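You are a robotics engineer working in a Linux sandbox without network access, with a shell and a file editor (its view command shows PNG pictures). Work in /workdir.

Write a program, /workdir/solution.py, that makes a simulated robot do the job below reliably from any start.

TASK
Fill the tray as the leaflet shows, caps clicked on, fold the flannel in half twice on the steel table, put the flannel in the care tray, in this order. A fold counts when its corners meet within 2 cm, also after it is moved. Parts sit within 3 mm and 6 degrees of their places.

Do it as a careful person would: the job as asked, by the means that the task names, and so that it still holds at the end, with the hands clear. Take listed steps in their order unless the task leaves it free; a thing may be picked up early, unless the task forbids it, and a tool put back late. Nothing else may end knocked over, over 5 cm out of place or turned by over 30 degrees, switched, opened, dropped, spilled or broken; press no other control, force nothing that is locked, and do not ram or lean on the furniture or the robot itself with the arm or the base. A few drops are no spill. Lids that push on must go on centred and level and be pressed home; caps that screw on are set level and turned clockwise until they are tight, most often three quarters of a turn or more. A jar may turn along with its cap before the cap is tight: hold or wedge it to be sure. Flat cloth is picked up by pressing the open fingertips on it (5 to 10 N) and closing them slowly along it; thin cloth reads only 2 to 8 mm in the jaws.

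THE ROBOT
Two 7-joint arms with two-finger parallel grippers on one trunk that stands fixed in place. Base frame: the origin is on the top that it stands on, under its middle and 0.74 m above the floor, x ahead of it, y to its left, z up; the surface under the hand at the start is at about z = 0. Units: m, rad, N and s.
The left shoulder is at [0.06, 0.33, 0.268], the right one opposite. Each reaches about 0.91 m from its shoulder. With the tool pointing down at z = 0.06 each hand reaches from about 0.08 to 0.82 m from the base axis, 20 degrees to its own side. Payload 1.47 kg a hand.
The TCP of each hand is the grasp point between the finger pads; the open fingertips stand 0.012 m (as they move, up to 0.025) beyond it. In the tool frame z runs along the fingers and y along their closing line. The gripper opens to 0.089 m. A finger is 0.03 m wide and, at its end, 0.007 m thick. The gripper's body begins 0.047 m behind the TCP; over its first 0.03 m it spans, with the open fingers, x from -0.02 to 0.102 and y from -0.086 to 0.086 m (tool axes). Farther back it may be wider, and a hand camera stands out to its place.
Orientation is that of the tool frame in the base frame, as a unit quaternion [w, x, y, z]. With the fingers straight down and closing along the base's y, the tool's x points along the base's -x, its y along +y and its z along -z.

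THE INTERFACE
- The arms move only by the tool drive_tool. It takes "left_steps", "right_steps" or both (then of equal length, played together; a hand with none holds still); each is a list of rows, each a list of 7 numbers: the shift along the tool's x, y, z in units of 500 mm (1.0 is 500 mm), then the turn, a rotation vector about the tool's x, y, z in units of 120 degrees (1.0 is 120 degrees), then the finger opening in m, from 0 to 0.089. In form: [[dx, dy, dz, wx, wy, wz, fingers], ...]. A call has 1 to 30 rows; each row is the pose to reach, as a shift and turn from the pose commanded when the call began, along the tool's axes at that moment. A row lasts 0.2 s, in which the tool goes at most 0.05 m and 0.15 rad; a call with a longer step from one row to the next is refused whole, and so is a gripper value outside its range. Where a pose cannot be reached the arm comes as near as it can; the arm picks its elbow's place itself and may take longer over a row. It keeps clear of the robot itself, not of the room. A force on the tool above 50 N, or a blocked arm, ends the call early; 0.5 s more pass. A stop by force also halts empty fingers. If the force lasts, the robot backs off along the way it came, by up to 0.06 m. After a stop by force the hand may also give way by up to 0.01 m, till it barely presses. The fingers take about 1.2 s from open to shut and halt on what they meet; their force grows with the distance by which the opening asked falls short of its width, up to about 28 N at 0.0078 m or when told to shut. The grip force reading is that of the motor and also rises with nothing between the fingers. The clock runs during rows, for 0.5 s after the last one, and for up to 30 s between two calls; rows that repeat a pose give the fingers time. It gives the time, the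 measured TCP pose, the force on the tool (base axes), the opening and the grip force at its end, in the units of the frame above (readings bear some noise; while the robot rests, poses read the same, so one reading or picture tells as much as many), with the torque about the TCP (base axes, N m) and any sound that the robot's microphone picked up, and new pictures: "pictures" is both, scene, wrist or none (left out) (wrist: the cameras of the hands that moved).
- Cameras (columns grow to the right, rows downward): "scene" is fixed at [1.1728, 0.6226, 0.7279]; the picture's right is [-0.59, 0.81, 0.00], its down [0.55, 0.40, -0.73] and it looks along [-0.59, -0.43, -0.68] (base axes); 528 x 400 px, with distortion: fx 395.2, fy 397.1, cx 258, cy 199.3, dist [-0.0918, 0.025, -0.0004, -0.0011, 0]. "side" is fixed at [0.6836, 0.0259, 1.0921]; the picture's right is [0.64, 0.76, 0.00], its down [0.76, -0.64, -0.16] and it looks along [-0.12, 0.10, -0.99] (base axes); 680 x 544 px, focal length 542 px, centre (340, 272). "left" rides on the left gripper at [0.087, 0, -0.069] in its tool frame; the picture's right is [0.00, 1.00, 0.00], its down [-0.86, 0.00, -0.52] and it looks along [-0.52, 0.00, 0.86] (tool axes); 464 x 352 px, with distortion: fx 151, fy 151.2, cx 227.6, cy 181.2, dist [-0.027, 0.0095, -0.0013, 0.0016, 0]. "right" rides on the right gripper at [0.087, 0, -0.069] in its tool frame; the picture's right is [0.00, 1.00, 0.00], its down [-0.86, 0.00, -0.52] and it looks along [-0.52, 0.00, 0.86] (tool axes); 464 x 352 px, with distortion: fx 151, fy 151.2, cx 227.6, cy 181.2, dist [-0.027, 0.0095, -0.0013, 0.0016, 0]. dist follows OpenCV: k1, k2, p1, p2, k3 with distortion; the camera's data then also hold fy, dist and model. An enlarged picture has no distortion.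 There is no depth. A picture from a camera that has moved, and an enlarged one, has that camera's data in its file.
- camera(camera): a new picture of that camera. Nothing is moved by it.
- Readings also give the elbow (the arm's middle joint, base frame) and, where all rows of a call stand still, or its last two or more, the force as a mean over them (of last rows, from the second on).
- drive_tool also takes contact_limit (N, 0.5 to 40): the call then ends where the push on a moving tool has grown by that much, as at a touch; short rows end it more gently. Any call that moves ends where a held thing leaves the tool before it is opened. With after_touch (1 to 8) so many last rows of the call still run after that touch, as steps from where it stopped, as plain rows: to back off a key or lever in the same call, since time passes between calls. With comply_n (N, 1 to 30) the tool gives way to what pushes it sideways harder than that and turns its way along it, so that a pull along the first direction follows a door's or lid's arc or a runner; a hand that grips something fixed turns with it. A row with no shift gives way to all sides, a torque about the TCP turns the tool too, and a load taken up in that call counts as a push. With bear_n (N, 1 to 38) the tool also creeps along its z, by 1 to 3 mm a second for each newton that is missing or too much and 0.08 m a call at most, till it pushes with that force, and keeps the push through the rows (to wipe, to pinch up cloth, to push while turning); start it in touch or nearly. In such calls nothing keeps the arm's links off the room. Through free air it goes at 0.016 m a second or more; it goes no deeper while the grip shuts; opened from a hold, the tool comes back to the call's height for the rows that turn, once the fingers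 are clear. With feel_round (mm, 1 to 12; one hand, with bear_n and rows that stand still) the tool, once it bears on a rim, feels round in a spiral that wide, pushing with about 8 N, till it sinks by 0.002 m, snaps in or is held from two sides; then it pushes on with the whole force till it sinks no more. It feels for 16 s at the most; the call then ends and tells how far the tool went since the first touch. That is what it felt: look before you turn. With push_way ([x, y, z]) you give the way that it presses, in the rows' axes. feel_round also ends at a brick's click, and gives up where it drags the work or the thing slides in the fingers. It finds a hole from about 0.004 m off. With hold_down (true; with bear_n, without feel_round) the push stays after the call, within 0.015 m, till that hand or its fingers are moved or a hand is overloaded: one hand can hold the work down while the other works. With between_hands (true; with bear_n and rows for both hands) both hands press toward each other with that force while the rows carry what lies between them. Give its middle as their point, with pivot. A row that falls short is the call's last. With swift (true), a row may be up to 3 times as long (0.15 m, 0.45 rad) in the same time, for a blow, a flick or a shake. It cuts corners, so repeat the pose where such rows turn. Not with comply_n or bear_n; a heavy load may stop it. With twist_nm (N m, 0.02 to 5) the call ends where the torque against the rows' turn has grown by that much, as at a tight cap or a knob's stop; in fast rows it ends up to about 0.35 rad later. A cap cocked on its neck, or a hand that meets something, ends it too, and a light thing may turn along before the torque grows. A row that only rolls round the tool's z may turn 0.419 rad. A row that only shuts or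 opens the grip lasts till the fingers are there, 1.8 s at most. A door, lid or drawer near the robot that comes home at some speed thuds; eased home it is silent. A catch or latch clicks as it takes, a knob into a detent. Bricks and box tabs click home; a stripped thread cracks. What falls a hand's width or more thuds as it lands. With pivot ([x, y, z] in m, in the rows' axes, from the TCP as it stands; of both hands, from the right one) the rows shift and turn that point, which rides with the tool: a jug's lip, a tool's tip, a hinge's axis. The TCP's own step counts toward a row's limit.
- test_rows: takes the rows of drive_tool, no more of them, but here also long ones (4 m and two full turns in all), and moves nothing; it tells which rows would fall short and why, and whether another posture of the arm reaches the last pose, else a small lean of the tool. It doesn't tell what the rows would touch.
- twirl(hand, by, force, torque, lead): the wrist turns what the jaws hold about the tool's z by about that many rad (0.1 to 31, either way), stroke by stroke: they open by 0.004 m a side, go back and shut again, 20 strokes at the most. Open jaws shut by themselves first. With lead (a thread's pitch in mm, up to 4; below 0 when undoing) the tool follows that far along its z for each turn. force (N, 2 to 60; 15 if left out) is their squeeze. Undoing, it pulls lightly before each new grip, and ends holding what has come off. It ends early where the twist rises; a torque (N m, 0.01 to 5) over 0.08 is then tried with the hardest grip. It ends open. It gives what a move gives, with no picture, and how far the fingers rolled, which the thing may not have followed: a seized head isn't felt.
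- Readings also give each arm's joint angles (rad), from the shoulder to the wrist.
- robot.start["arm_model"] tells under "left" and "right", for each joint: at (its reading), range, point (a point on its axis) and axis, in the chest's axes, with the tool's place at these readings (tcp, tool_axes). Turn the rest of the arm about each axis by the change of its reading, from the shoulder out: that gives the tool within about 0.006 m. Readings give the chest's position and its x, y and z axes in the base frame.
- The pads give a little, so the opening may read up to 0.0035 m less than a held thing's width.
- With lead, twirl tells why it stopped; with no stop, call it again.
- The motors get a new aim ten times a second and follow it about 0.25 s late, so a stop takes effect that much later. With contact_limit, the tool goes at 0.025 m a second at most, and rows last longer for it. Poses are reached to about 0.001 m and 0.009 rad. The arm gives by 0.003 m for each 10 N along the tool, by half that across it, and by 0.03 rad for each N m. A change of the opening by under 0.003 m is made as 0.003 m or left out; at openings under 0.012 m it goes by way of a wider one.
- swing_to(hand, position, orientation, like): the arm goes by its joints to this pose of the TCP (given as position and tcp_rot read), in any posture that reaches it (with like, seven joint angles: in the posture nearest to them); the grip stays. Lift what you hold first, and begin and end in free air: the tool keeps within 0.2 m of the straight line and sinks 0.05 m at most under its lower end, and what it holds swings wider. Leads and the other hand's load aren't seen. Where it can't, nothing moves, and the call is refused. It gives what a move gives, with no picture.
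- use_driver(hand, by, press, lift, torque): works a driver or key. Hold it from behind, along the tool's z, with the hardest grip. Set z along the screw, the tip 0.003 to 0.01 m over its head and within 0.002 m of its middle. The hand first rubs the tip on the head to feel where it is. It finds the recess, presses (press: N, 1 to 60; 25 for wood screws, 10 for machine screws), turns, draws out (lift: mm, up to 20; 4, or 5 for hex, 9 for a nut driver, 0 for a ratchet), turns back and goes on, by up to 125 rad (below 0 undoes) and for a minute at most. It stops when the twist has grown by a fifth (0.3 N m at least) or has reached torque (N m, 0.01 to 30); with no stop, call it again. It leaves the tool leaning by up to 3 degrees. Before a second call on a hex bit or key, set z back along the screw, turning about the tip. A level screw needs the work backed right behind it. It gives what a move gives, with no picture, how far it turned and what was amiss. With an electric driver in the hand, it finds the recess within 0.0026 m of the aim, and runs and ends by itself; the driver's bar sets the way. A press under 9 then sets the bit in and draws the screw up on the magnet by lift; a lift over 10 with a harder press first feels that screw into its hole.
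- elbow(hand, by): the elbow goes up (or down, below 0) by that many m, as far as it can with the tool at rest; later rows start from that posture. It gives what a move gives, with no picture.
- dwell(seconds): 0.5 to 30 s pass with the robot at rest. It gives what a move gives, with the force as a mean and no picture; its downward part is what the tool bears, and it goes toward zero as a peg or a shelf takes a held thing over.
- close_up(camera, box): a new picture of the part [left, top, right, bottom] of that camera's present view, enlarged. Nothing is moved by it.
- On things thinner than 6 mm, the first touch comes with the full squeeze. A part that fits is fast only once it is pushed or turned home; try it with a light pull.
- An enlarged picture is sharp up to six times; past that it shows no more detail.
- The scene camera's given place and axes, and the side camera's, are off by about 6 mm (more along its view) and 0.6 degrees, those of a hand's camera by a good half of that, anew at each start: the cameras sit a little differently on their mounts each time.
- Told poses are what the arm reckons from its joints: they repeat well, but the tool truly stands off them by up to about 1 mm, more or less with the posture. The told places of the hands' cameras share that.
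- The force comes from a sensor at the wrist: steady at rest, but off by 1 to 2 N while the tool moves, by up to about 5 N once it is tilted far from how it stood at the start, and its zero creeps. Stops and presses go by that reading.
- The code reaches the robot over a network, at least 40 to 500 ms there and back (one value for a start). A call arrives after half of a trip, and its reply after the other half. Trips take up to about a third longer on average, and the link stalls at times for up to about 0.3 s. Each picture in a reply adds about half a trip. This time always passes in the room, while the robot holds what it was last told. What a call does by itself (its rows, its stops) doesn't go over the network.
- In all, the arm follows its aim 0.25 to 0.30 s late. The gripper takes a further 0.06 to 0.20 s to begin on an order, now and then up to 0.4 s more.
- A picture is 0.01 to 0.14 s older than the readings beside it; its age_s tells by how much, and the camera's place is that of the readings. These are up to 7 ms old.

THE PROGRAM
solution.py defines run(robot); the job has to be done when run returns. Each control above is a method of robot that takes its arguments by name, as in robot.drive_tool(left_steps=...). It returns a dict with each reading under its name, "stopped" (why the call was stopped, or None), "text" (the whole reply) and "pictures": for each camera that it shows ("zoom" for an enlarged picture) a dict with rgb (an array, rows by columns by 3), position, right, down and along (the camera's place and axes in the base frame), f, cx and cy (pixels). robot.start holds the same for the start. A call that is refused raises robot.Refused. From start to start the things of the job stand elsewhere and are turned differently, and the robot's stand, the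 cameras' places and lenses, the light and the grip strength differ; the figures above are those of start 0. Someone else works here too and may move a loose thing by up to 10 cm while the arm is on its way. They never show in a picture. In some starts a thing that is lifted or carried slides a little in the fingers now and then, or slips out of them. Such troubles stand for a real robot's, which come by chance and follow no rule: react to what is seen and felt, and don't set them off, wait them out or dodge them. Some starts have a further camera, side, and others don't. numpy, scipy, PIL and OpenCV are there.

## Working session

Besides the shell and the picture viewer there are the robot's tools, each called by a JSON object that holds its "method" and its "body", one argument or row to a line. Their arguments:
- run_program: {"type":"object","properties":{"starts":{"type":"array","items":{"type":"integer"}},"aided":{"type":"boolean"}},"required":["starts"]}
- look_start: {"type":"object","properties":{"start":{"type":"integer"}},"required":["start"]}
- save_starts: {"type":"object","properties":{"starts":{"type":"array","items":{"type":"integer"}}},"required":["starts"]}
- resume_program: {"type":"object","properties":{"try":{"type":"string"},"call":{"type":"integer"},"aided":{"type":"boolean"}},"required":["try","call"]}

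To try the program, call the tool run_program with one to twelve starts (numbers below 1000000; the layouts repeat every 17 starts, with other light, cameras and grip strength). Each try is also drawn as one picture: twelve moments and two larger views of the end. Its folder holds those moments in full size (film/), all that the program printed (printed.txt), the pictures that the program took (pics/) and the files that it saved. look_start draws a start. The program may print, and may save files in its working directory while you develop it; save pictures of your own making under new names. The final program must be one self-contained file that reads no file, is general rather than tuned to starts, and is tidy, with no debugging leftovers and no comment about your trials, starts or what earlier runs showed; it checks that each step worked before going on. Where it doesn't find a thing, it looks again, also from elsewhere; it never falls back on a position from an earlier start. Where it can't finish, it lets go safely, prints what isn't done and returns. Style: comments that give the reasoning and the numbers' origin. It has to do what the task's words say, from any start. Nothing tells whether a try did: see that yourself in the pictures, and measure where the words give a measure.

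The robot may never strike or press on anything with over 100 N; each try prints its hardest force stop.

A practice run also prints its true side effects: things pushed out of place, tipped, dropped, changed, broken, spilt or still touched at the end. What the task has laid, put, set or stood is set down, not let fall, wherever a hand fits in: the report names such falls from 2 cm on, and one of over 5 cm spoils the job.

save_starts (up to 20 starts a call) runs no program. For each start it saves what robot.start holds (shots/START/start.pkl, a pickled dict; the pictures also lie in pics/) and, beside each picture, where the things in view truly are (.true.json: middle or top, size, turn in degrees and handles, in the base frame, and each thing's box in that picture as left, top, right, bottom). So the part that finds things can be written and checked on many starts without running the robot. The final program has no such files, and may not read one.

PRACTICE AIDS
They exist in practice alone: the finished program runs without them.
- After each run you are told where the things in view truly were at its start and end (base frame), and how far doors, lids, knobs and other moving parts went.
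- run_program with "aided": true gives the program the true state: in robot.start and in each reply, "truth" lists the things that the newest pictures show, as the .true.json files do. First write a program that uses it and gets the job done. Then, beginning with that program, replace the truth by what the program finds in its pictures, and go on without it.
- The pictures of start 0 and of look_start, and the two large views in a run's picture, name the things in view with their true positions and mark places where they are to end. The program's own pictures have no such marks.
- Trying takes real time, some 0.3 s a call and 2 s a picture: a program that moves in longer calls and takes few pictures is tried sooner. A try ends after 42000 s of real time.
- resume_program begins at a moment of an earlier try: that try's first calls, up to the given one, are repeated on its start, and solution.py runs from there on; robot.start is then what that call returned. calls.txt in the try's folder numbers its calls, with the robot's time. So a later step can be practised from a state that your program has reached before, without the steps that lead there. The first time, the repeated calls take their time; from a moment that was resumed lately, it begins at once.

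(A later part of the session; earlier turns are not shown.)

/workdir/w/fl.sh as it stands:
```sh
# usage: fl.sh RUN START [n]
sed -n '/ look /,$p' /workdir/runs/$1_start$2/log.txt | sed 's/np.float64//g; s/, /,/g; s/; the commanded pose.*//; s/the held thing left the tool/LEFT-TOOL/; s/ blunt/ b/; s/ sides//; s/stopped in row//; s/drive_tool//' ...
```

{"method": "run_program", "body": {
  "starts": [369,386,403,437,454,471,342,359,376,355,372,389],
  "aided": true
}}

```text
start 369: the program ran to its end; ended at 305 s after 153 calls; force stops 0; side effects: none; picture: runs/016_start369/film.png
truly, at the start (base frame, m): antiseptic spray bottle middle [0.662, 0.192, 0.042], turned -55.0 degrees; mouth drops bottle middle [0.783, 0.526, 0.036], turned 175.0 degrees; wound gel jar middle [0.746, 0.248, 0.026], turned 41.0 degrees; wound powder shaker middle [0.703, 0.496, 0.033], turned 51.0 degrees; swab tube middle [0.742, 0.44, 0.038], turned 66.0 degrees; orange cap middle [0.712, 0.401, 0.013], turned -41.0 degrees; blue cap middle [0.79, 0.328, 0.012], turned -38.0 degrees; white cap middle [0.649, 0.118, 0.008], turned -142.0 degrees; yellow cap middle [0.485, 0.128, 0.009], turned -78.0 degrees; red cap middle [0.575, 0.119, 0.01], turned -66.0 degrees; flannel middle [0.323, -0.04, 0.018], its own corners [[0.292, -0.132, 0.003], [0.296, -0.014, 0.003], [0.292, 0.108, 0.003], [0.432, -0.098, 0.003]], 37% lying open; steel table top [0.322, 0.244, 0.0], turned 45.0 degrees; care tray inside top [0.513, 0.336, 0.004], turned 45.0 degrees; leaflet middle [0.323, 0.49, 0.133], turned 41.0 degrees; care tray middle [0.532, 0.316, 0.017], turned 45.0 degrees
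truly, at the end (base frame, m): antiseptic spray bottle middle [0.662, 0.192, 0.042], turned -55.0 degrees; mouth drops bottle middle [0.783, 0.526, 0.036], turned 175.0 degrees; wound gel jar middle [0.746, 0.248, 0.026], turned 41.0 degrees; wound powder shaker middle [0.703, 0.496, 0.033], turned 51.0 degrees; swab tube middle [0.742, 0.44, 0.038], turned 66.0 degrees; orange cap middle [0.712, 0.401, 0.013], turned -41.0 degrees; blue cap middle [0.79, 0.328, 0.012], turned -38.0 degrees; white cap middle [0.649, 0.118, 0.008], turned -142.0 degrees; yellow cap middle [0.485, 0.128, 0.009], turned -78.0 degrees; red cap middle [0.575, 0.119, 0.01], turned -66.0 degrees; flannel middle [0.353, -0.093, 0.015], its own corners [[0.339, -0.194, 0.004], [0.327, -0.184, 0.022], [0.493, -0.126, 0.002], [0.351, -0.192, 0.003]], 30% lying open; steel table top [0.322, 0.244, 0.0], turned 45.0 degrees; care tray inside top [0.513, 0.336, 0.004], turned 45.0 degrees
trouble its corner is not where it was

start 386: the program ran to its end; ended at 330 s after 165 calls; force stops 0; side effects: none; picture: runs/016_start386/film.png
truly, at the start (base frame, m): antiseptic spray bottle middle [0.662, 0.192, 0.042], turned -55.0 degrees; mouth drops bottle middle [0.783, 0.526, 0.036], turned 175.0 degrees; wound gel jar middle [0.746, 0.248, 0.026], turned 41.0 degrees; wound powder shaker middle [0.703, 0.496, 0.033], turned 51.0 degrees; swab tube middle [0.742, 0.44, 0.038], turned 66.0 degrees; orange cap middle [0.712, 0.401, 0.013], turned -41.0 degrees; blue cap middle [0.79, 0.328, 0.012], turned -38.0 degrees; white cap middle [0.649, 0.118, 0.008], turned -142.0 degrees; yellow cap middle [0.485, 0.128, 0.009], turned -78.0 degrees; red cap middle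 [0.575, 0.119, 0.01], turned -66.0 degrees; flannel middle [0.323, -0.04, 0.018], its own corners [[0.292, -0.132, 0.003], [0.296, -0.014, 0.003], [0.292, 0.108, 0.003], [0.432, -0.098, 0.003]], 37% lying open; steel table top [0.322, 0.244, 0.0], turned 45.0 degrees; care tray inside top [0.513, 0.336, 0.004], turned 45.0 degrees; leaflet middle [0.323, 0.49, 0.133], turned 41.0 degrees; care tray middle [0.532, 0.316, 0.017], turned 45.0 degrees
truly, at the end (base frame, m): antiseptic spray bottle middle [0.662, 0.192, 0.042], turned -55.0 degrees; mouth drops bottle middle [0.783, 0.526, 0.036], turned 175.0 degrees; wound gel jar middle [0.746, 0.248, 0.026], turned 41.0 degrees; wound powder shaker middle [0.703, 0.496, 0.033], turned 51.0 degrees; swab tube middle [0.742, 0.44, 0.038], turned 66.0 degrees; orange cap middle [0.712, 0.401, 0.013], turned -41.0 degrees; blue cap middle [0.79, 0.328, 0.012], turned -38.0 degrees; white cap middle [0.649, 0.118, 0.008], turned -142.0 degrees; yellow cap middle [0.485, 0.128, 0.009], turned -78.0 degrees; red cap middle [0.575, 0.119, 0.01], turned -66.0 degrees; flannel middle [0.504, 0.325, 0.016], its own corners [[0.51, 0.43, 0.009], [0.492, 0.427, 0.014], [0.488, 0.41, 0.028], [0.514, 0.419, 0.007]], 27% lying open; steel table top [0.322, 0.244, 0.0], turned 45.0 degrees; care tray inside top [0.513, 0.336, 0.004], turned 45.0 degrees; leaflet middle [0.323, 0.49, 0.133], turned 41.0 degrees; care tray middle [0.532, 0.316, 0.017], turned 45.0 degrees

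start 403: the program ran to its end; ended at 349 s after 166 calls; force stops 0; side effects: none; picture: runs/016_start403/film.png
truly, at the start (base frame, m): antiseptic spray bottle middle [0.662, 0.192, 0.042], turned -55.0 degrees; mouth drops bottle middle [0.783, 0.526, 0.036], turned 175.0 degrees; wound gel jar middle [0.746, 0.248, 0.026], turned 41.0 degrees; wound powder shaker middle [0.703, 0.496, 0.033], turned 51.0 degrees; swab tube middle [0.742, 0.44, 0.038], turned 66.0 degrees; orange cap middle [0.712, 0.401, 0.013], turned -41.0 degrees; blue cap middle [0.79, 0.328, 0.012], turned -38.0 degrees; white cap middle [0.649, 0.118, 0.008], turned -142.0 degrees; yellow cap middle [0.485, 0.128, 0.009], turned -78.0 degrees; red cap middle [0.575, 0.119, 0.01], turned -66.0 degrees; flannel middle [0.323, -0.04, 0.018], its own corners [[0.292, -0.132, 0.003], [0.296, -0.014, 0.003], [0.292, 0.108, 0.003], [0.432, -0.098, 0.003]], 37% lying open; steel table top [0.322, 0.244, 0.0], turned 45.0 degrees; care tray inside top [0.513, 0.336, 0.004], turned 45.0 degrees; leaflet middle [0.323, 0.49, 0.133], turned 41.0 degrees; care tray middle [0.532, 0.316, 0.017], turned 45.0 degrees
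truly, at the end (base frame, m): antiseptic spray bottle middle [0.662, 0.192, 0.042], turned -55.0 degrees; mouth drops bottle middle [0.783, 0.526, 0.036], turned 175.0 degrees; wound gel jar middle [0.746, 0.248, 0.026], turned 41.0 degrees; wound powder shaker middle [0.703, 0.496, 0.033], turned 51.0 degrees; swab tube middle [0.742, 0.44, 0.038], turned 66.0 degrees; orange cap middle [0.712, 0.401, 0.013], turned -41.0 degrees; blue cap middle [0.79, 0.328, 0.012], turned -38.0 degrees; white cap middle [0.649, 0.118, 0.008], turned -142.0 degrees; yellow cap middle [0.485, 0.128, 0.009], turned -78.0 degrees; red cap middle [0.575, 0.119, 0.01], turned -66.0 degrees; flannel middle [0.52, 0.334, 0.018], its own corners [[0.506, 0.23, 0.007], [0.516, 0.239, 0.019], [0.529, 0.257, 0.033], [0.517, 0.245, 0.007]], 26% lying open; steel table top [0.322, 0.244, 0.0], turned 45.0 degrees; care tray inside top [0.513, 0.336, 0.004], turned 45.0 degrees; leaflet middle [0.323, 0.49, 0.133], turned 41.0 degrees; care tray middle [0.532, 0.316, 0.017], turned 45.0 degrees

start 437: the program ran to its end; ended at 325 s after 165 calls; force stops 0; side effects: none; picture: runs/016_start437/film.png
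truly, at the start (base frame, m): antiseptic spray bottle middle [0.662, 0.192, 0.042], turned -55.0 degrees; mouth drops bottle middle [0.783, 0.526, 0.036], turned 175.0 degrees; wound gel jar middle [0.746, 0.248, 0.026], turned 41.0 degrees; wound powder shaker middle [0.703, 0.496, 0.033], turned 51.0 degrees; swab tube middle [0.742, 0.44, 0.038], turned 66.0 degrees; orange cap middle [0.712, 0.401, 0.013], turned -41.0 degrees; blue cap middle [0.79, 0.328, 0.012], turned -38.0 degrees; white cap middle [0.649, 0.118, 0.008], turned -142.0 degrees; yellow cap middle [0.485, 0.128, 0.009], turned -78.0 degrees; red cap middle [0.575, 0.119, 0.01], turned -66.0 degrees; flannel middle [0.323, -0.04, 0.018], its own corners [[0.292, -0.132, 0.003], [0.296, -0.014, 0.003], [0.292, 0.108, 0.003], [0.432, -0.098, 0.003]], 37% lying open; steel table top [0.322, 0.244, 0.0], turned 45.0 degrees; care tray inside top [0.513, 0.336, 0.004], turned 45.0 degrees; leaflet middle [0.323, 0.49, 0.133], turned 41.0 degrees; care tray middle [0.532, 0.316, 0.017], turned 45.0 degrees
truly, at the end (base frame, m): antiseptic spray bottle middle [0.662, 0.192, 0.042], turned -55.0 degrees; mouth drops bottle middle [0.783, 0.526, 0.036], turned 175.0 degrees; wound gel jar middle [0.746, 0.248, 0.026], turned 41.0 degrees; wound powder shaker middle [0.703, 0.496, 0.033], turned 51.0 degrees; swab tube middle [0.742, 0.44, 0.038], turned 66.0 degrees; orange cap middle [0.712, 0.401, 0.013], turned -41.0 degrees; blue cap middle [0.79, 0.328, 0.012], turned -38.0 degrees; white cap middle [0.649, 0.118, 0.008], turned -142.0 degrees; yellow cap middle [0.485, 0.128, 0.009], turned -78.0 degrees; red cap middle [0.575, 0.119, 0.01], turned -66.0 degrees; flannel middle [0.494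, 0.323, 0.016], its own corners [[0.502, 0.431, 0.011], [0.484, 0.421, 0.018], [0.484, 0.404, 0.027], [0.497, 0.422, 0.007]], 27% lying open; steel table top [0.322, 0.244, 0.0], turned 45.0 degrees; care tray inside top [0.513, 0.336, 0.004], turned 45.0 degrees; leaflet middle [0.323, 0.49, 0.133], turned 41.0 degrees; care tray middle [0.532, 0.316, 0.017], turned 45.0 degrees

start 454: the program ran to its end; ended at 336 s after 166 calls; force stops 0; side effects: none; picture: runs/016_start454/film.png
truly, at the start (base frame, m): antiseptic spray bottle middle [0.662, 0.192, 0.042], turned -55.0 degrees; mouth drops bottle middle [0.783, 0.526, 0.036], turned 175.0 degrees; wound gel jar middle [0.746, 0.248, 0.026], turned 41.0 degrees; wound powder shaker middle [0.703, 0.496, 0.033], turned 51.0 degrees; swab tube middle [0.742, 0.44, 0.038], turned 66.0 degrees; orange cap middle [0.712, 0.401, 0.013], turned -41.0 degrees; blue cap middle [0.79, 0.328, 0.012], turned -38.0 degrees; white cap middle [0.649, 0.118, 0.008], turned -142.0 degrees; yellow cap middle [0.485, 0.128, 0.009], turned -78.0 degrees; red cap middle [0.575, 0.119, 0.01], turned -66.0 degrees; flannel middle [0.323, -0.04, 0.018], its own corners [[0.292, -0.132, 0.003], [0.296, -0.014, 0.003], [0.292, 0.108, 0.003], [0.432, -0.098, 0.003]], 37% lying open; steel table top [0.322, 0.244, 0.0], turned 45.0 degrees; care tray inside top [0.513, 0.336, 0.004], turned 45.0 degrees; leaflet middle [0.323, 0.49, 0.133], turned 41.0 degrees; care tray middle [0.532, 0.316, 0.017], turned 45.0 degrees
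truly, at the end (base frame, m): antiseptic spray bottle middle [0.662, 0.192, 0.042], turned -55.0 degrees; mouth drops bottle middle [0.783, 0.526, 0.036], turned 175.0 degrees; wound gel jar middle [0.746, 0.248, 0.026], turned 41.0 degrees; wound powder shaker middle [0.703, 0.496, 0.033], turned 51.0 degrees; swab tube middle [0.742, 0.44, 0.038], turned 66.0 degrees; orange cap middle [0.712, 0.401, 0.013], turned -41.0 degrees; blue cap middle [0.79, 0.328, 0.012], turned -38.0 degrees; white cap middle [0.649, 0.118, 0.008], turned -142.0 degrees; yellow cap middle [0.485, 0.128, 0.009], turned -78.0 degrees; red cap middle [0.575, 0.119, 0.01], turned -66.0 degrees; flannel middle [0.517, 0.34, 0.016], its own corners [[0.506, 0.228, 0.01], [0.528, 0.246, 0.021], [0.534, 0.265, 0.028], [0.517, 0.236, 0.007]], 28% lying open; steel table top [0.322, 0.244, 0.0], turned 45.0 degrees; care tray inside top [0.513, 0.336, 0.004], turned 45.0 degrees; leaflet middle [0.323, 0.49, 0.133], turned 41.0 degrees; care tray middle [0.532, 0.316, 0.017], turned 45.0 degrees

start 471: the program ran to its end; ended at 326 s after 162 calls; force stops 0; side effects: none; picture: runs/016_start471/film.png
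truly, at the start (base frame, m): antiseptic spray bottle middle [0.662, 0.192, 0.042], turned -55.0 degrees; mouth drops bottle middle [0.783, 0.526, 0.036], turned 175.0 degrees; wound gel jar middle [0.746, 0.248, 0.026], turned 41.0 degrees; wound powder shaker middle [0.703, 0.496, 0.033], turned 51.0 degrees; swab tube middle [0.742, 0.44, 0.038], turned 66.0 degrees; orange cap middle [0.712, 0.401, 0.013], turned -41.0 degrees; blue cap middle [0.79, 0.328, 0.012], turned -38.0 degrees; white cap middle [0.649, 0.118, 0.008], turned -142.0 degrees; yellow cap middle [0.485, 0.128, 0.009], turned -78.0 degrees; red cap middle [0.575, 0.119, 0.01], turned -66.0 degrees; flannel middle [0.323, -0.04, 0.018], its own corners [[0.292, -0.132, 0.003], [0.296, -0.014, 0.003], [0.292, 0.108, 0.003], [0.432, -0.098, 0.003]], 37% lying open; steel table top [0.322, 0.244, 0.0], turned 45.0 degrees; care tray inside top [0.513, 0.336, 0.004], turned 45.0 degrees; leaflet middle [0.323, 0.49, 0.133], turned 41.0 degrees; care tray middle [0.532, 0.316, 0.017], turned 45.0 degrees
truly, at the end (base frame, m): antiseptic spray bottle middle [0.662, 0.192, 0.042], turned -55.0 degrees; mouth drops bottle middle [0.783, 0.526, 0.036], turned 175.0 degrees; wound gel jar middle [0.746, 0.248, 0.026], turned 41.0 degrees; wound powder shaker middle [0.703, 0.496, 0.033], turned 51.0 degrees; swab tube middle [0.742, 0.44, 0.038], turned 66.0 degrees; orange cap middle [0.712, 0.401, 0.013], turned -41.0 degrees; blue cap middle [0.79, 0.328, 0.012], turned -38.0 degrees; white cap middle [0.649, 0.118, 0.008], turned -142.0 degrees; yellow cap middle [0.485, 0.128, 0.009], turned -78.0 degrees; red cap middle [0.575, 0.119, 0.01], turned -66.0 degrees; flannel middle [0.522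, 0.336, 0.016], its own corners [[0.504, 0.233, 0.012], [0.515, 0.234, 0.018], [0.529, 0.248, 0.028], [0.51, 0.237, 0.007]], 27% lying open; steel table top [0.322, 0.244, 0.0], turned 45.0 degrees; care tray inside top [0.513, 0.336, 0.004], turned 45.0 degrees; leaflet middle [0.323, 0.49, 0.133], turned 41.0 degrees; care tray middle [0.532, 0.316, 0.017], turned 45.0 degrees

start 342: the program ran to its end; ended at 188 s after 99 calls; force stops 0; side effects: none; picture: runs/016_start342/film.png
truly, at the start (base frame, m): antiseptic spray bottle middle [0.715, 0.514, 0.042], turned 46.0 degrees; mouth drops bottle middle [0.543, 0.5, 0.036], turned 46.0 degrees; wound gel jar middle [0.57, 0.446, 0.026], turned 104.0 degrees; wound powder shaker middle [0.834, 0.405, 0.033], turned 36.0 degrees; swab tube middle [0.625, 0.37, 0.038], turned 36.0 degrees; orange cap middle [0.676, 0.386, 0.013], turned 70.0 degrees; blue cap middle [0.726, 0.344, 0.012], turned -106.0 degrees; white cap middle [0.639, 0.123, 0.008], turned 57.0 degrees; yellow cap middle [0.578, 0.025, 0.009], turned 6.0 degrees; red cap middle [0.716, 0.232, 0.01], turned -109.0 degrees; flannel middle [0.32, -0.075, 0.019], its own corners [[0.244, -0.137, 0.003], [0.302, -0.046, 0.003], [0.379, 0.071, 0.032], [0.381, -0.187, 0.003]], 38% lying open; steel table top [0.322, 0.244, 0.0], turned 45.0 degrees; care tray inside top [0.448, 0.21, 0.004], turned 144.0 degrees; leaflet middle [0.369, 0.562, 0.133], turned 46.0 degrees; care tray middle [0.464, 0.232, 0.017], turned 144.0 degrees
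truly, at the end (base frame, m): antiseptic spray bottle middle [0.715, 0.514, 0.042], turned 46.0 degrees; mouth drops bottle middle [0.543, 0.5, 0.036], turned 46.0 degrees; wound gel jar middle [0.57, 0.446, 0.026], turned 104.0 degrees; wound powder shaker middle [0.834, 0.405, 0.033], turned 36.0 degrees; swab tube middle [0.625, 0.37, 0.038], turned 36.0 degrees; orange cap middle [0.676, 0.386, 0.013], turned 70.0 degrees; blue cap middle [0.726, 0.344, 0.012], turned -106.0 degrees; white cap middle [0.639, 0.123, 0.008], turned 57.0 degrees; yellow cap middle [0.578, 0.025, 0.009], turned 6.0 degrees; red cap middle [0.716, 0.232, 0.01], turned -109.0 degrees; flannel middle [0.24, -0.2, 0.012], its own corners [[0.232, -0.305, 0.008], [0.242, -0.304, 0.017], [0.253, -0.278, 0.022], [0.238, -0.297, 0.003]], 28% lying open; steel table top [0.322, 0.244, 0.0], turned 45.0 degrees; care tray inside top [0.448, 0.21, 0.004], turned 144.0 degrees
CRASH },{'left':path[:3]}); p,path,_=f.plan_stow(f.corner(c[0],out,aside),out)
    ^^^^^^^^
TypeError: cannot unpack non-iterable NoneType object

start 359: the program ran to its end; ended at 337 s after 167 calls; force stops 0; side effects: none; picture: runs/016_start359/film.png
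truly, at the start (base frame, m): antiseptic spray bottle middle [0.715, 0.514, 0.042], turned 46.0 degrees; mouth drops bottle middle [0.543, 0.5, 0.036], turned 46.0 degrees; wound gel jar middle [0.57, 0.446, 0.026], turned 104.0 degrees; wound powder shaker middle [0.834, 0.405, 0.033], turned 36.0 degrees; swab tube middle [0.625, 0.37, 0.038], turned 36.0 degrees; orange cap middle [0.676, 0.386, 0.013], turned 70.0 degrees; blue cap middle [0.726, 0.344, 0.012], turned -106.0 degrees; white cap middle [0.639, 0.123, 0.008], turned 57.0 degrees; yellow cap middle [0.578, 0.025, 0.009], turned 6.0 degrees; red cap middle [0.716, 0.232, 0.01], turned -109.0 degrees; flannel middle [0.32, -0.075, 0.019], its own corners [[0.244, -0.137, 0.003], [0.302, -0.046, 0.003], [0.379, 0.071, 0.032], [0.381, -0.187, 0.003]], 38% lying open; steel table top [0.322, 0.244, 0.0], turned 45.0 degrees; care tray inside top [0.448, 0.21, 0.004], turned 144.0 degrees; leaflet middle [0.369, 0.562, 0.133], turned 46.0 degrees; care tray middle [0.464, 0.232, 0.017], turned 144.0 degrees
truly, at the end (base frame, m): antiseptic spray bottle middle [0.715, 0.514, 0.042], turned 46.0 degrees; mouth drops bottle middle [0.543, 0.5, 0.036], turned 46.0 degrees; wound gel jar middle [0.57, 0.446, 0.026], turned 104.0 degrees; wound powder shaker middle [0.834, 0.405, 0.033], turned 36.0 degrees; swab tube middle [0.625, 0.37, 0.038], turned 36.0 degrees; orange cap middle [0.676, 0.386, 0.013], turned 70.0 degrees; blue cap middle [0.726, 0.344, 0.012], turned -106.0 degrees; white cap middle [0.639, 0.123, 0.008], turned 57.0 degrees; yellow cap middle [0.578, 0.025, 0.009], turned 6.0 degrees; red cap middle [0.716, 0.232, 0.01], turned -109.0 degrees; flannel middle [0.462, 0.202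, 0.018], its own corners [[0.352, 0.201, 0.009], [0.367, 0.193, 0.02], [0.387, 0.189, 0.029], [0.355, 0.185, 0.007]], 28% lying open; steel table top [0.322, 0.244, 0.0], turned 45.0 degrees; care tray inside top [0.448, 0.21, 0.004], turned 144.0 degrees; care tray middle [0.464, 0.232, 0.017], turned 144.0 degrees; leaflet middle [0.369, 0.562, 0.133], turned 46.0 degrees

start 376: the program ran to its end; ended at 225 s after 112 calls; force stops 0; side effects: none; picture: runs/016_start376/film.png
truly, at the start (base frame, m): antiseptic spray bottle middle [0.715, 0.514, 0.042], turned 46.0 degrees; mouth drops bottle middle [0.543, 0.5, 0.036], turned 46.0 degrees; wound gel jar middle [0.57, 0.446, 0.026], turned 104.0 degrees; wound powder shaker middle [0.834, 0.405, 0.033], turned 36.0 degrees; swab tube middle [0.625, 0.37, 0.038], turned 36.0 degrees; orange cap middle [0.676, 0.386, 0.013], turned 70.0 degrees; blue cap middle [0.726, 0.344, 0.012], turned -106.0 degrees; white cap middle [0.639, 0.123, 0.008], turned 57.0 degrees; yellow cap middle [0.578, 0.025, 0.009], turned 6.0 degrees; red cap middle [0.716, 0.232, 0.01], turned -109.0 degrees; flannel middle [0.32, -0.075, 0.019], its own corners [[0.244, -0.137, 0.003], [0.302, -0.046, 0.003], [0.379, 0.071, 0.032], [0.381, -0.187, 0.003]], 38% lying open; steel table top [0.322, 0.244, 0.0], turned 45.0 degrees; care tray inside top [0.448, 0.21, 0.004], turned 144.0 degrees; leaflet middle [0.369, 0.562, 0.133], turned 46.0 degrees; care tray middle [0.464, 0.232, 0.017], turned 144.0 degrees
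truly, at the end (base frame, m): antiseptic spray bottle middle [0.715, 0.514, 0.042], turned 46.0 degrees; mouth drops bottle middle [0.543, 0.5, 0.036], turned 46.0 degrees; wound gel jar middle [0.57, 0.446, 0.026], turned 104.0 degrees; wound powder shaker middle [0.834, 0.405, 0.033], turned 36.0 degrees; swab tube middle [0.625, 0.37, 0.038], turned 36.0 degrees; orange cap middle [0.676, 0.386, 0.013], turned 70.0 degrees; blue cap middle [0.726, 0.344, 0.012], turned -106.0 degrees; white cap middle [0.639, 0.123, 0.008], turned 57.0 degrees; yellow cap middle [0.578, 0.025, 0.009], turned 6.0 degrees; red cap middle [0.716, 0.232, 0.01], turned -109.0 degrees; flannel middle [0.264, -0.178, 0.012], its own corners [[0.258, -0.282, 0.008], [0.254, -0.279, 0.014], [0.262, -0.263, 0.024], [0.259, -0.277, 0.003]], 26% lying open; steel table top [0.322, 0.244, 0.0], turned 45.0 degrees; care tray inside top [0.448, 0.21, 0.004], turned 144.0 degrees
trouble the arm does not get there

start 355: the program ran to its end; ended at 242 s after 114 calls; force stops 0; side effects: none; picture: runs/016_start355/film.png
truly, at the start (base frame, m): antiseptic spray bottle middle [0.691, 0.483, 0.042], turned -80.0 degrees; mouth drops bottle middle [0.48, 0.486, 0.036], turned 65.0 degrees; wound gel jar middle [0.743, 0.545, 0.026], turned -175.0 degrees; wound powder shaker middle [0.602, 0.493, 0.033], turned -94.0 degrees; swab tube middle [0.662, 0.353, 0.038], turned 160.0 degrees; orange cap middle [0.757, 0.33, 0.013], turned 4.0 degrees; blue cap middle [0.691, 0.191, 0.012], turned -132.0 degrees; white cap middle [0.548, 0.018, 0.008], turned -9.0 degrees; yellow cap middle [0.608, 0.07, 0.009], turned 92.0 degrees; red cap middle [0.649, 0.128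, 0.01], turned -67.0 degrees; flannel middle [0.243, -0.001, 0.017], its own corners [[0.22, -0.106, 0.003], [0.211, 0.021, 0.003], [0.193, 0.143, 0.003], [0.383, -0.012, 0.003]], 40% lying open; steel table top [0.322, 0.244, 0.0], turned 45.0 degrees; care tray inside top [0.436, 0.267, 0.004], turned 52.0 degrees; leaflet middle [0.3, 0.528, 0.133], turned 52.0 degrees; care tray middle [0.458, 0.25, 0.017], turned 52.0 degrees
truly, at the end (base frame, m): antiseptic spray bottle middle [0.691, 0.483, 0.042], turned -80.0 degrees; mouth drops bottle middle [0.48, 0.486, 0.036], turned 65.0 degrees; wound gel jar middle [0.743, 0.545, 0.026], turned -175.0 degrees; wound powder shaker middle [0.602, 0.493, 0.033], turned -94.0 degrees; swab tube middle [0.662, 0.353, 0.038], turned 160.0 degrees; orange cap middle [0.757, 0.33, 0.013], turned 4.0 degrees; blue cap middle [0.691, 0.191, 0.012], turned -132.0 degrees; white cap middle [0.548, 0.018, 0.008], turned -9.0 degrees; yellow cap middle [0.608, 0.07, 0.009], turned 92.0 degrees; red cap middle [0.649, 0.128, 0.01], turned -67.0 degrees; flannel middle [0.269, -0.163, 0.012], its own corners [[0.249, -0.263, 0.008], [0.253, -0.268, 0.014], [0.262, -0.251, 0.025], [0.255, -0.258, 0.003]], 27% lying open; steel table top [0.322, 0.244, 0.0], turned 45.0 degrees; care tray inside top [0.436, 0.267, 0.004], turned 52.0 degrees
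trouble the arm does not get there

start 372: the program ran to its end; ended at 352 s after 161 calls; force stops 0; side effects: none; picture: runs/016_start372/film.png
truly, at the start (base frame, m): antiseptic spray bottle middle [0.691, 0.483, 0.042], turned -80.0 degrees; mouth drops bottle middle [0.48, 0.486, 0.036], turned 65.0 degrees; wound gel jar middle [0.743, 0.545, 0.026], turned -175.0 degrees; wound powder shaker middle [0.602, 0.493, 0.033], turned -94.0 degrees; swab tube middle [0.662, 0.353, 0.038], turned 160.0 degrees; orange cap middle [0.757, 0.33, 0.013], turned 4.0 degrees; blue cap middle [0.691, 0.191, 0.012], turned -132.0 degrees; white cap middle [0.548, 0.018, 0.008], turned -9.0 degrees; yellow cap middle [0.608, 0.07, 0.009], turned 92.0 degrees; red cap middle [0.649, 0.128, 0.01], turned -67.0 degrees; flannel middle [0.243, -0.001, 0.017], its own corners [[0.22, -0.106, 0.003], [0.211, 0.021, 0.003], [0.193, 0.143, 0.003], [0.383, -0.012, 0.003]], 40% lying open; steel table top [0.322, 0.244, 0.0], turned 45.0 degrees; care tray inside top [0.436, 0.267, 0.004], turned 52.0 degrees; leaflet middle [0.3, 0.528, 0.133], turned 52.0 degrees; care tray middle [0.458, 0.25, 0.017], turned 52.0 degrees
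truly, at the end (base frame, m): antiseptic spray bottle middle [0.691, 0.483, 0.042], turned -80.0 degrees; mouth drops bottle middle [0.48, 0.486, 0.036], turned 65.0 degrees; wound gel jar middle [0.743, 0.545, 0.026], turned -175.0 degrees; wound powder shaker middle [0.602, 0.493, 0.033], turned -94.0 degrees; swab tube middle [0.662, 0.353, 0.038], turned 160.0 degrees; orange cap middle [0.757, 0.33, 0.013], turned 4.0 degrees; blue cap middle [0.691, 0.191, 0.012], turned -132.0 degrees; white cap middle [0.548, 0.018, 0.008], turned -9.0 degrees; yellow cap middle [0.608, 0.07, 0.009], turned 92.0 degrees; red cap middle [0.649, 0.128, 0.01], turned -67.0 degrees; flannel middle [0.324, -0.116, 0.017], its own corners [[0.27, -0.226, 0.003], [0.314, -0.207, 0.015], [0.328, -0.189, 0.032], [0.33, -0.199, 0.004]], 26% lying open; steel table top [0.322, 0.244, 0.0], turned 45.0 degrees; care tray inside top [0.436, 0.267, 0.004], turned 52.0 degrees; care tray middle [0.458, 0.25, 0.017], turned 52.0 degrees
trouble the fingers did not get it

start 389: the program ran to its end; ended at 367 s after 166 calls; force stops 0; side effects: none; picture: runs/016_start389/film.png
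truly, at the start (base frame, m): antiseptic spray bottle middle [0.691, 0.483, 0.042], turned -80.0 degrees; mouth drops bottle middle [0.48, 0.486, 0.036], turned 65.0 degrees; wound gel jar middle [0.743, 0.545, 0.026], turned -175.0 degrees; wound powder shaker middle [0.602, 0.493, 0.033], turned -94.0 degrees; swab tube middle [0.662, 0.353, 0.038], turned 160.0 degrees; orange cap middle [0.757, 0.33, 0.013], turned 4.0 degrees; blue cap middle [0.691, 0.191, 0.012], turned -132.0 degrees; white cap middle [0.548, 0.018, 0.008], turned -9.0 degrees; yellow cap middle [0.608, 0.07, 0.009], turned 92.0 degrees; red cap middle [0.649, 0.128, 0.01], turned -67.0 degrees; flannel middle [0.243, -0.001, 0.017], its own corners [[0.22, -0.106, 0.003], [0.211, 0.021, 0.003], [0.193, 0.143, 0.003], [0.383, -0.012, 0.003]], 40% lying open; steel table top [0.322, 0.244, 0.0], turned 45.0 degrees; care tray inside top [0.436, 0.267, 0.004], turned 52.0 degrees; leaflet middle [0.3, 0.528, 0.133], turned 52.0 degrees; care tray middle [0.458, 0.25, 0.017], turned 52.0 degrees
truly, at the end (base frame, m): antiseptic spray bottle middle [0.691, 0.483, 0.042], turned -80.0 degrees; mouth drops bottle middle [0.48, 0.486, 0.036], turned 65.0 degrees; wound gel jar middle [0.743, 0.545, 0.026], turned -175.0 degrees; wound powder shaker middle [0.602, 0.493, 0.033], turned -94.0 degrees; swab tube middle [0.662, 0.353, 0.038], turned 160.0 degrees; orange cap middle [0.757, 0.33, 0.013], turned 4.0 degrees; blue cap middle [0.691, 0.191, 0.012], turned -132.0 degrees; white cap middle [0.548, 0.018, 0.008], turned -9.0 degrees; yellow cap middle [0.608, 0.07, 0.009], turned 92.0 degrees; red cap middle [0.649, 0.128, 0.01], turned -67.0 degrees; flannel middle [0.448, 0.27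, 0.017], its own corners [[0.441, 0.163, 0.01], [0.47, 0.174, 0.019], [0.472, 0.193, 0.028], [0.449, 0.171, 0.007]], 27% lying open; steel table top [0.322, 0.244, 0.0], turned 45.0 degrees; care tray inside top [0.436, 0.267, 0.004], turned 52.0 degrees; care tray middle [0.458, 0.25, 0.017], turned 52.0 degrees; leaflet middle [0.3, 0.528, 0.133], turned 52.0 degrees
```

```bash
cd /workdir; for s in 369 386 403 437 454 471 342 359 376 355 372 389; do echo "== $s"; grep -h "VAR\|RES\|MOVE \|ROLL\|STOW\|stowed\|ready F\|SHORT\|PRINT\| take \[\]\| take \['stow" runs/016_start$s/log.txt | sed 's/^\[[0-9 ]*\] *//; s/ base.*//; s/take \[.*\] {.left.: (\([0-9.]*\).*/w \1/; s/STOW.*lay3.:/STOW/; s/RES //; s/STACK //; s/\[.second_fold.\]/F2/; s/\[.first_fold.\] STRIP/F1/; s/, /,/g' | awk '/^(MOVE|ROLL|STOW|w )/{printf "%s ",$0; next}{print}' | cut -c1-200; done
```

```text
== 369
VAR 0 {'thick2': 0,'lay2': (0.029,0),'along': 0.045,'lay3': (0.03,0.0)}
ready False
F1 [[9,10,10],[9,-2,15]]
F2 STRIP [[81,16,-25],[10,-2,6]]
ROLL 0.026 0.025 14 roll STRIP [[82,16,-25],[10,-2,6]]
MOVE 0.045 (0.03,0) w 0.0112 [] STRIP [[197,-77,5],[0,-4,6]]
MOVE 0.045 (0.014,0.008) w 0.0124 [] STRIP [[158,-90,14],[5,-4,6]]
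MOVE 0.045 (0.015,-0.012) w 0.0136 [] STRIP [[158,-78,20],[10,-7,1]]
STOW (0.03,0)} PRINT trouble its corner is not where it was
== 386
VAR 1 {'thick2': 0.005,'lay2': (0.029,0),'along': 0.07,'lay3': (0.03,0.0)}
ready False
F1 [[4,11,7],[8,4,12]]
F2 [[8,6,5],[11,8,10],[-8,1,23]] max 20
ROLL 0.03 0.025 6 roll [[8,6,5],[11,8,10],[-8,1,23]] max 20
MOVE 0.07 (0.014,0.008) w 0.014 [] [[8,11,3],[6,17,8],[-11,10,21]] max 20
MOVE 0.07 (0.015,-0.012) w 0.0136 [] [[10,7,3],[4,15,9],[-16,8,21]] max 26
MOVE 0.07 (0.03,0) w 0.0132 [] [[10,4,4],[2,13,10],[-21,10,21]] max 32
STOW (0.014,0.008)} w 0.0127 ['stow'] [[5,11,2],[-10,21,7],[-25,12,21]] max 30
stowed True
== 403
VAR 2 {'thick2': 0,'lay2': (0.016,-0.012),'along': 0.045,'lay3': (0.03,0.0)}
ready False
F1 [[8,13,10],[12,2,11]]
F2 [[11,4,5],[8,4,13],[-4,-6,21]] max 17
ROLL 0.022 0.025 6 roll [[11,4,5],[8,4,13],[-5,-5,21]] max 18
MOVE 0.045 (0.015,-0.012) w 0.0099 [] [[15,5,0],[11,4,10],[-8,2,19]] max 23
MOVE 0.045 (0.03,0) w 0.012 [] [[15,1,0],[5,-1,11],[-15,-4,19]] max 30
MOVE 0.045 (0.014,0.008) w 0.012 [] [[18,8,0],[8,6,10],[-8,0,20]] max 28
STOW (0.015,-0.012)} w 0.012 ['stow'] [[18,3,0],[5,4,12],[-17,0,26]] max 35
stowed False
== 437
VAR 3 {'thick2': 0.005,'lay2': (0.016,-0.012),'along': 0.07,'lay3': (0.03,0.0)}
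ready False
F1 [[6,13,11],[12,4,12]]
F2 [[11,3,4],[6,8,12],[-9,-4,21]] max 21
ROLL 0.026 0.025 7 roll [[11,3,4],[6,8,12],[-9,-4,21]] max 21
MOVE 0.07 (0.03,0) w 0.0136 [] [[12,1,4],[-4,6,12],[-23,-1,21]] max 35
MOVE 0.07 (0.014,0.008) w 0.0136 [] [[13,2,2],[-7,10,10],[-24,0,21]] max 38
MOVE 0.07 (0.015,-0.012) w 0.0136 [] [[16,-3,3],[-9,8,11],[-25,-4,21]] max 41
STOW (0.014,0.008)} w 0.0129 ['stow'] [[10,3,4],[-10,8,11],[-22,-4,20]] max 32
stowed True
== 454
VAR 4 {'thick2': 0,'lay2': (0.029,0),'along': 0.07,'lay3': (0.03,0.0)}
ready False
F1 [[4,14,4],[11,1,15]]
F2 [[10,1,5],[12,1,13],[-6,-6,22]] max 19
ROLL 0.03 0.025 6 roll [[10,1,5],[12,1,13],[-6,-6,22]] max 19
MOVE 0.07 (0.014,0.008) w 0.0133 [] [[12,2,3],[6,5,12],[-11,-4,21]] max 23
MOVE 0.07 (0.015,-0.012) w 0.0133 [] [[13,-1,4],[1,2,13],[-17,-6,21]] max 30
MOVE 0.07 (0.03,0) w 0.014 [] [[12,-4,5],[-4,-1,14],[-26,-6,21]] max 38
STOW (0.015,-0.012)} w 0.014 ['stow'] [[13,-2,3],[-15,1,14],[-33,-9,21]] max 46
stowed False
== 471
VAR 5 {'thick2': 0.005,'lay2': (0.029,0),'along': 0.045,'lay3': (0.03,0.0)}
ready False
F1 [[6,7,18],[9,-3,17]]
F2 [[8,-1,5],[6,5,10],[-9,-1,25]] max 17
ROLL 0.022 0.025 6 roll [[8,-1,5],[6,5,10],[-9,-1,25]] max 17
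MOVE 0.045 (0.015,-0.012) w 0.014 [] [[0,0,6],[1,8,11],[-21,5,24]] max 21
MOVE 0.045 (0.03,0) w 0.014 [] [[3,-1,5],[-2,6,11],[-23,3,23]] max 27
MOVE 0.045 (0.014,0.008) w 0.0132 [] [[5,1,5],[1,9,10],[-18,8,23]] max 24
STOW (0.03,0)} w 0.0143 ['stow'] [[7,-1,5],[-1,6,11],[-21,5,21]] max 29
stowed True
== 342
VAR 6 {'thick2': 0,'lay2': (0.016,-0.012),'along': 0.07,'lay3': (0.03,0.0)}
ready False
F1 [[9,12,9],[11,-1,15]]
F2 [[10,1,5],[2,8,14],[-24,-3,19]] max 34
ROLL 0.026 0.035 14 roll [[10,1,5],[2,8,14],[-24,-3,19]] max 34
MOVE 0.07 (0.03,0) PRINT CRASH },{'left':path[:3]}); p,path,_=f.plan_stow(f.corner(c[0],out,aside),out)
== 359
VAR 7 {'thick2': 0.005,'lay2': (0.016,-0.012),'along': 0.045,'lay3': (0.03,0.0)}
ready False
F1 [[7,16,8],[11,1,14]]
F2 [[10,3,6],[6,4,12],[-10,-10,19]] max 24
ROLL 0.03 0.035 7 roll [[10,3,6],[6,4,12],[-10,-10,19]] max 24
MOVE 0.045 (0.014,0.008) w 0.0122 [] [[10,1,2],[4,3,14],[-13,-5,21]] max 24
MOVE 0.045 (0.015,-0.012) w 0.0112 [] [[9,-8,2],[8,-12,13],[-10,-20,21]] max 23
MOVE 0.045 (0.03,0) w 0.0151 [] [[13,-13,2],[1,-17,12],[-17,-24,20]] max 32
STOW (0.03,0)} w 0.0133 ['stow'] [[12,-11,2],[-5,-14,13],[-24,-22,22]] max 37
stowed True
== 376
VAR 8 {'thick2': 0,'lay2': (0.029,0),'along': 0.045,'lay3': (0.03,0.0)}
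ready False
F1 [[9,12,12],[8,2,14]]
F2 [[8,4,5],[11,-4,10],[-6,-11,18]] max 20
ROLL 0.022 0.035 6 roll [[8,4,5],[11,-4,10],[-6,-11,19]] max 20
MOVE 0.045 (0.015,-0.012) SHORT ['take'] ["left hand out of reach,approached as far as the arm can: row 9 (row 9: the arm would meet the robot's body; short by 0.001 m and 0.017 rad)"]
PRINT trouble the arm does not get there
== 355
VAR 9 {'thick2': 0.005,'lay2': (0.029,0),'along': 0.07,'lay3': (0.03,0.0)}
ready False
F1 [[3,13,8],[11,-1,14]]
F2 [[11,0,6],[13,4,11],[-1,-3,21]] max 16
ROLL 0.026 0.035 -6 roll [[11,0,6],[13,4,11],[-1,-3,21]] max 16
MOVE 0.07 (0.03,0) SHORT ['take'] ["left hand out of reach,approached as far as the arm can: row 8 (row 8: the arm would meet the robot's body; short by 0.0 m and 0.0 rad)"]
PRINT trouble the arm does not get there
== 372
VAR 10 {'thick2': 0,'lay2': (0.016,-0.012),'along': 0.045,'lay3': (0.03,0.0)}
ready False
F1 [[4,11,4],[8,-4,16]]
F2 [[8,-2,6],[23,-1,10],[-54,-19,40]] max 80
ROLL 0.03 0.035 14 roll [[8,-2,6],[23,-1,10],[-54,-19,40]] max 80
MOVE 0.045 (0.014,0.008) w 0.0068 [] STRIP [[10,11,-18],[84,-22,-13]]
MOVE 0.045 (0.015,-0.012) w 0.0116 [] [[68,-24,-7],[43,-18,3],[28,-25,18]] max 72
MOVE 0.045 (0.03,0) w 0.0104 [] [[54,-14,-3],[13,0,11],[-5,-5,24]] max 59
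STOW (0.014,0.008)} PRINT trouble the fingers did not get it
== 389
VAR 11 {'thick2': 0.005,'lay2': (0.016,-0.012),'along': 0.07,'lay3': (0.03,0.0)}
ready False
F1 [[3,11,10],[7,3,16]]
F2 [[7,4,5],[2,12,12],[-15,4,21]] max 22
ROLL 0.022 0.035 10 roll [[7,4,5],[2,12,12],[-15,4,21]] max 22
MOVE 0.07 (0.015,-0.012) w 0.0128 [] [[6,-1,5],[-6,16,11],[-25,8,20]] max 32
MOVE 0.07 (0.03,0) w 0.0128 [] [[5,1,5],[-15,14,12],[-35,8,21]] max 40
MOVE 0.07 (0.014,0.008) w 0.0128 [] [[5,2,5],[-17,16,11],[-34,10,21]] max 40
STOW (0.015,-0.012)} w 0.0124 ['stow'] [[11,-1,3],[-15,15,12],[-31,5,21]] max 43
stowed False
```

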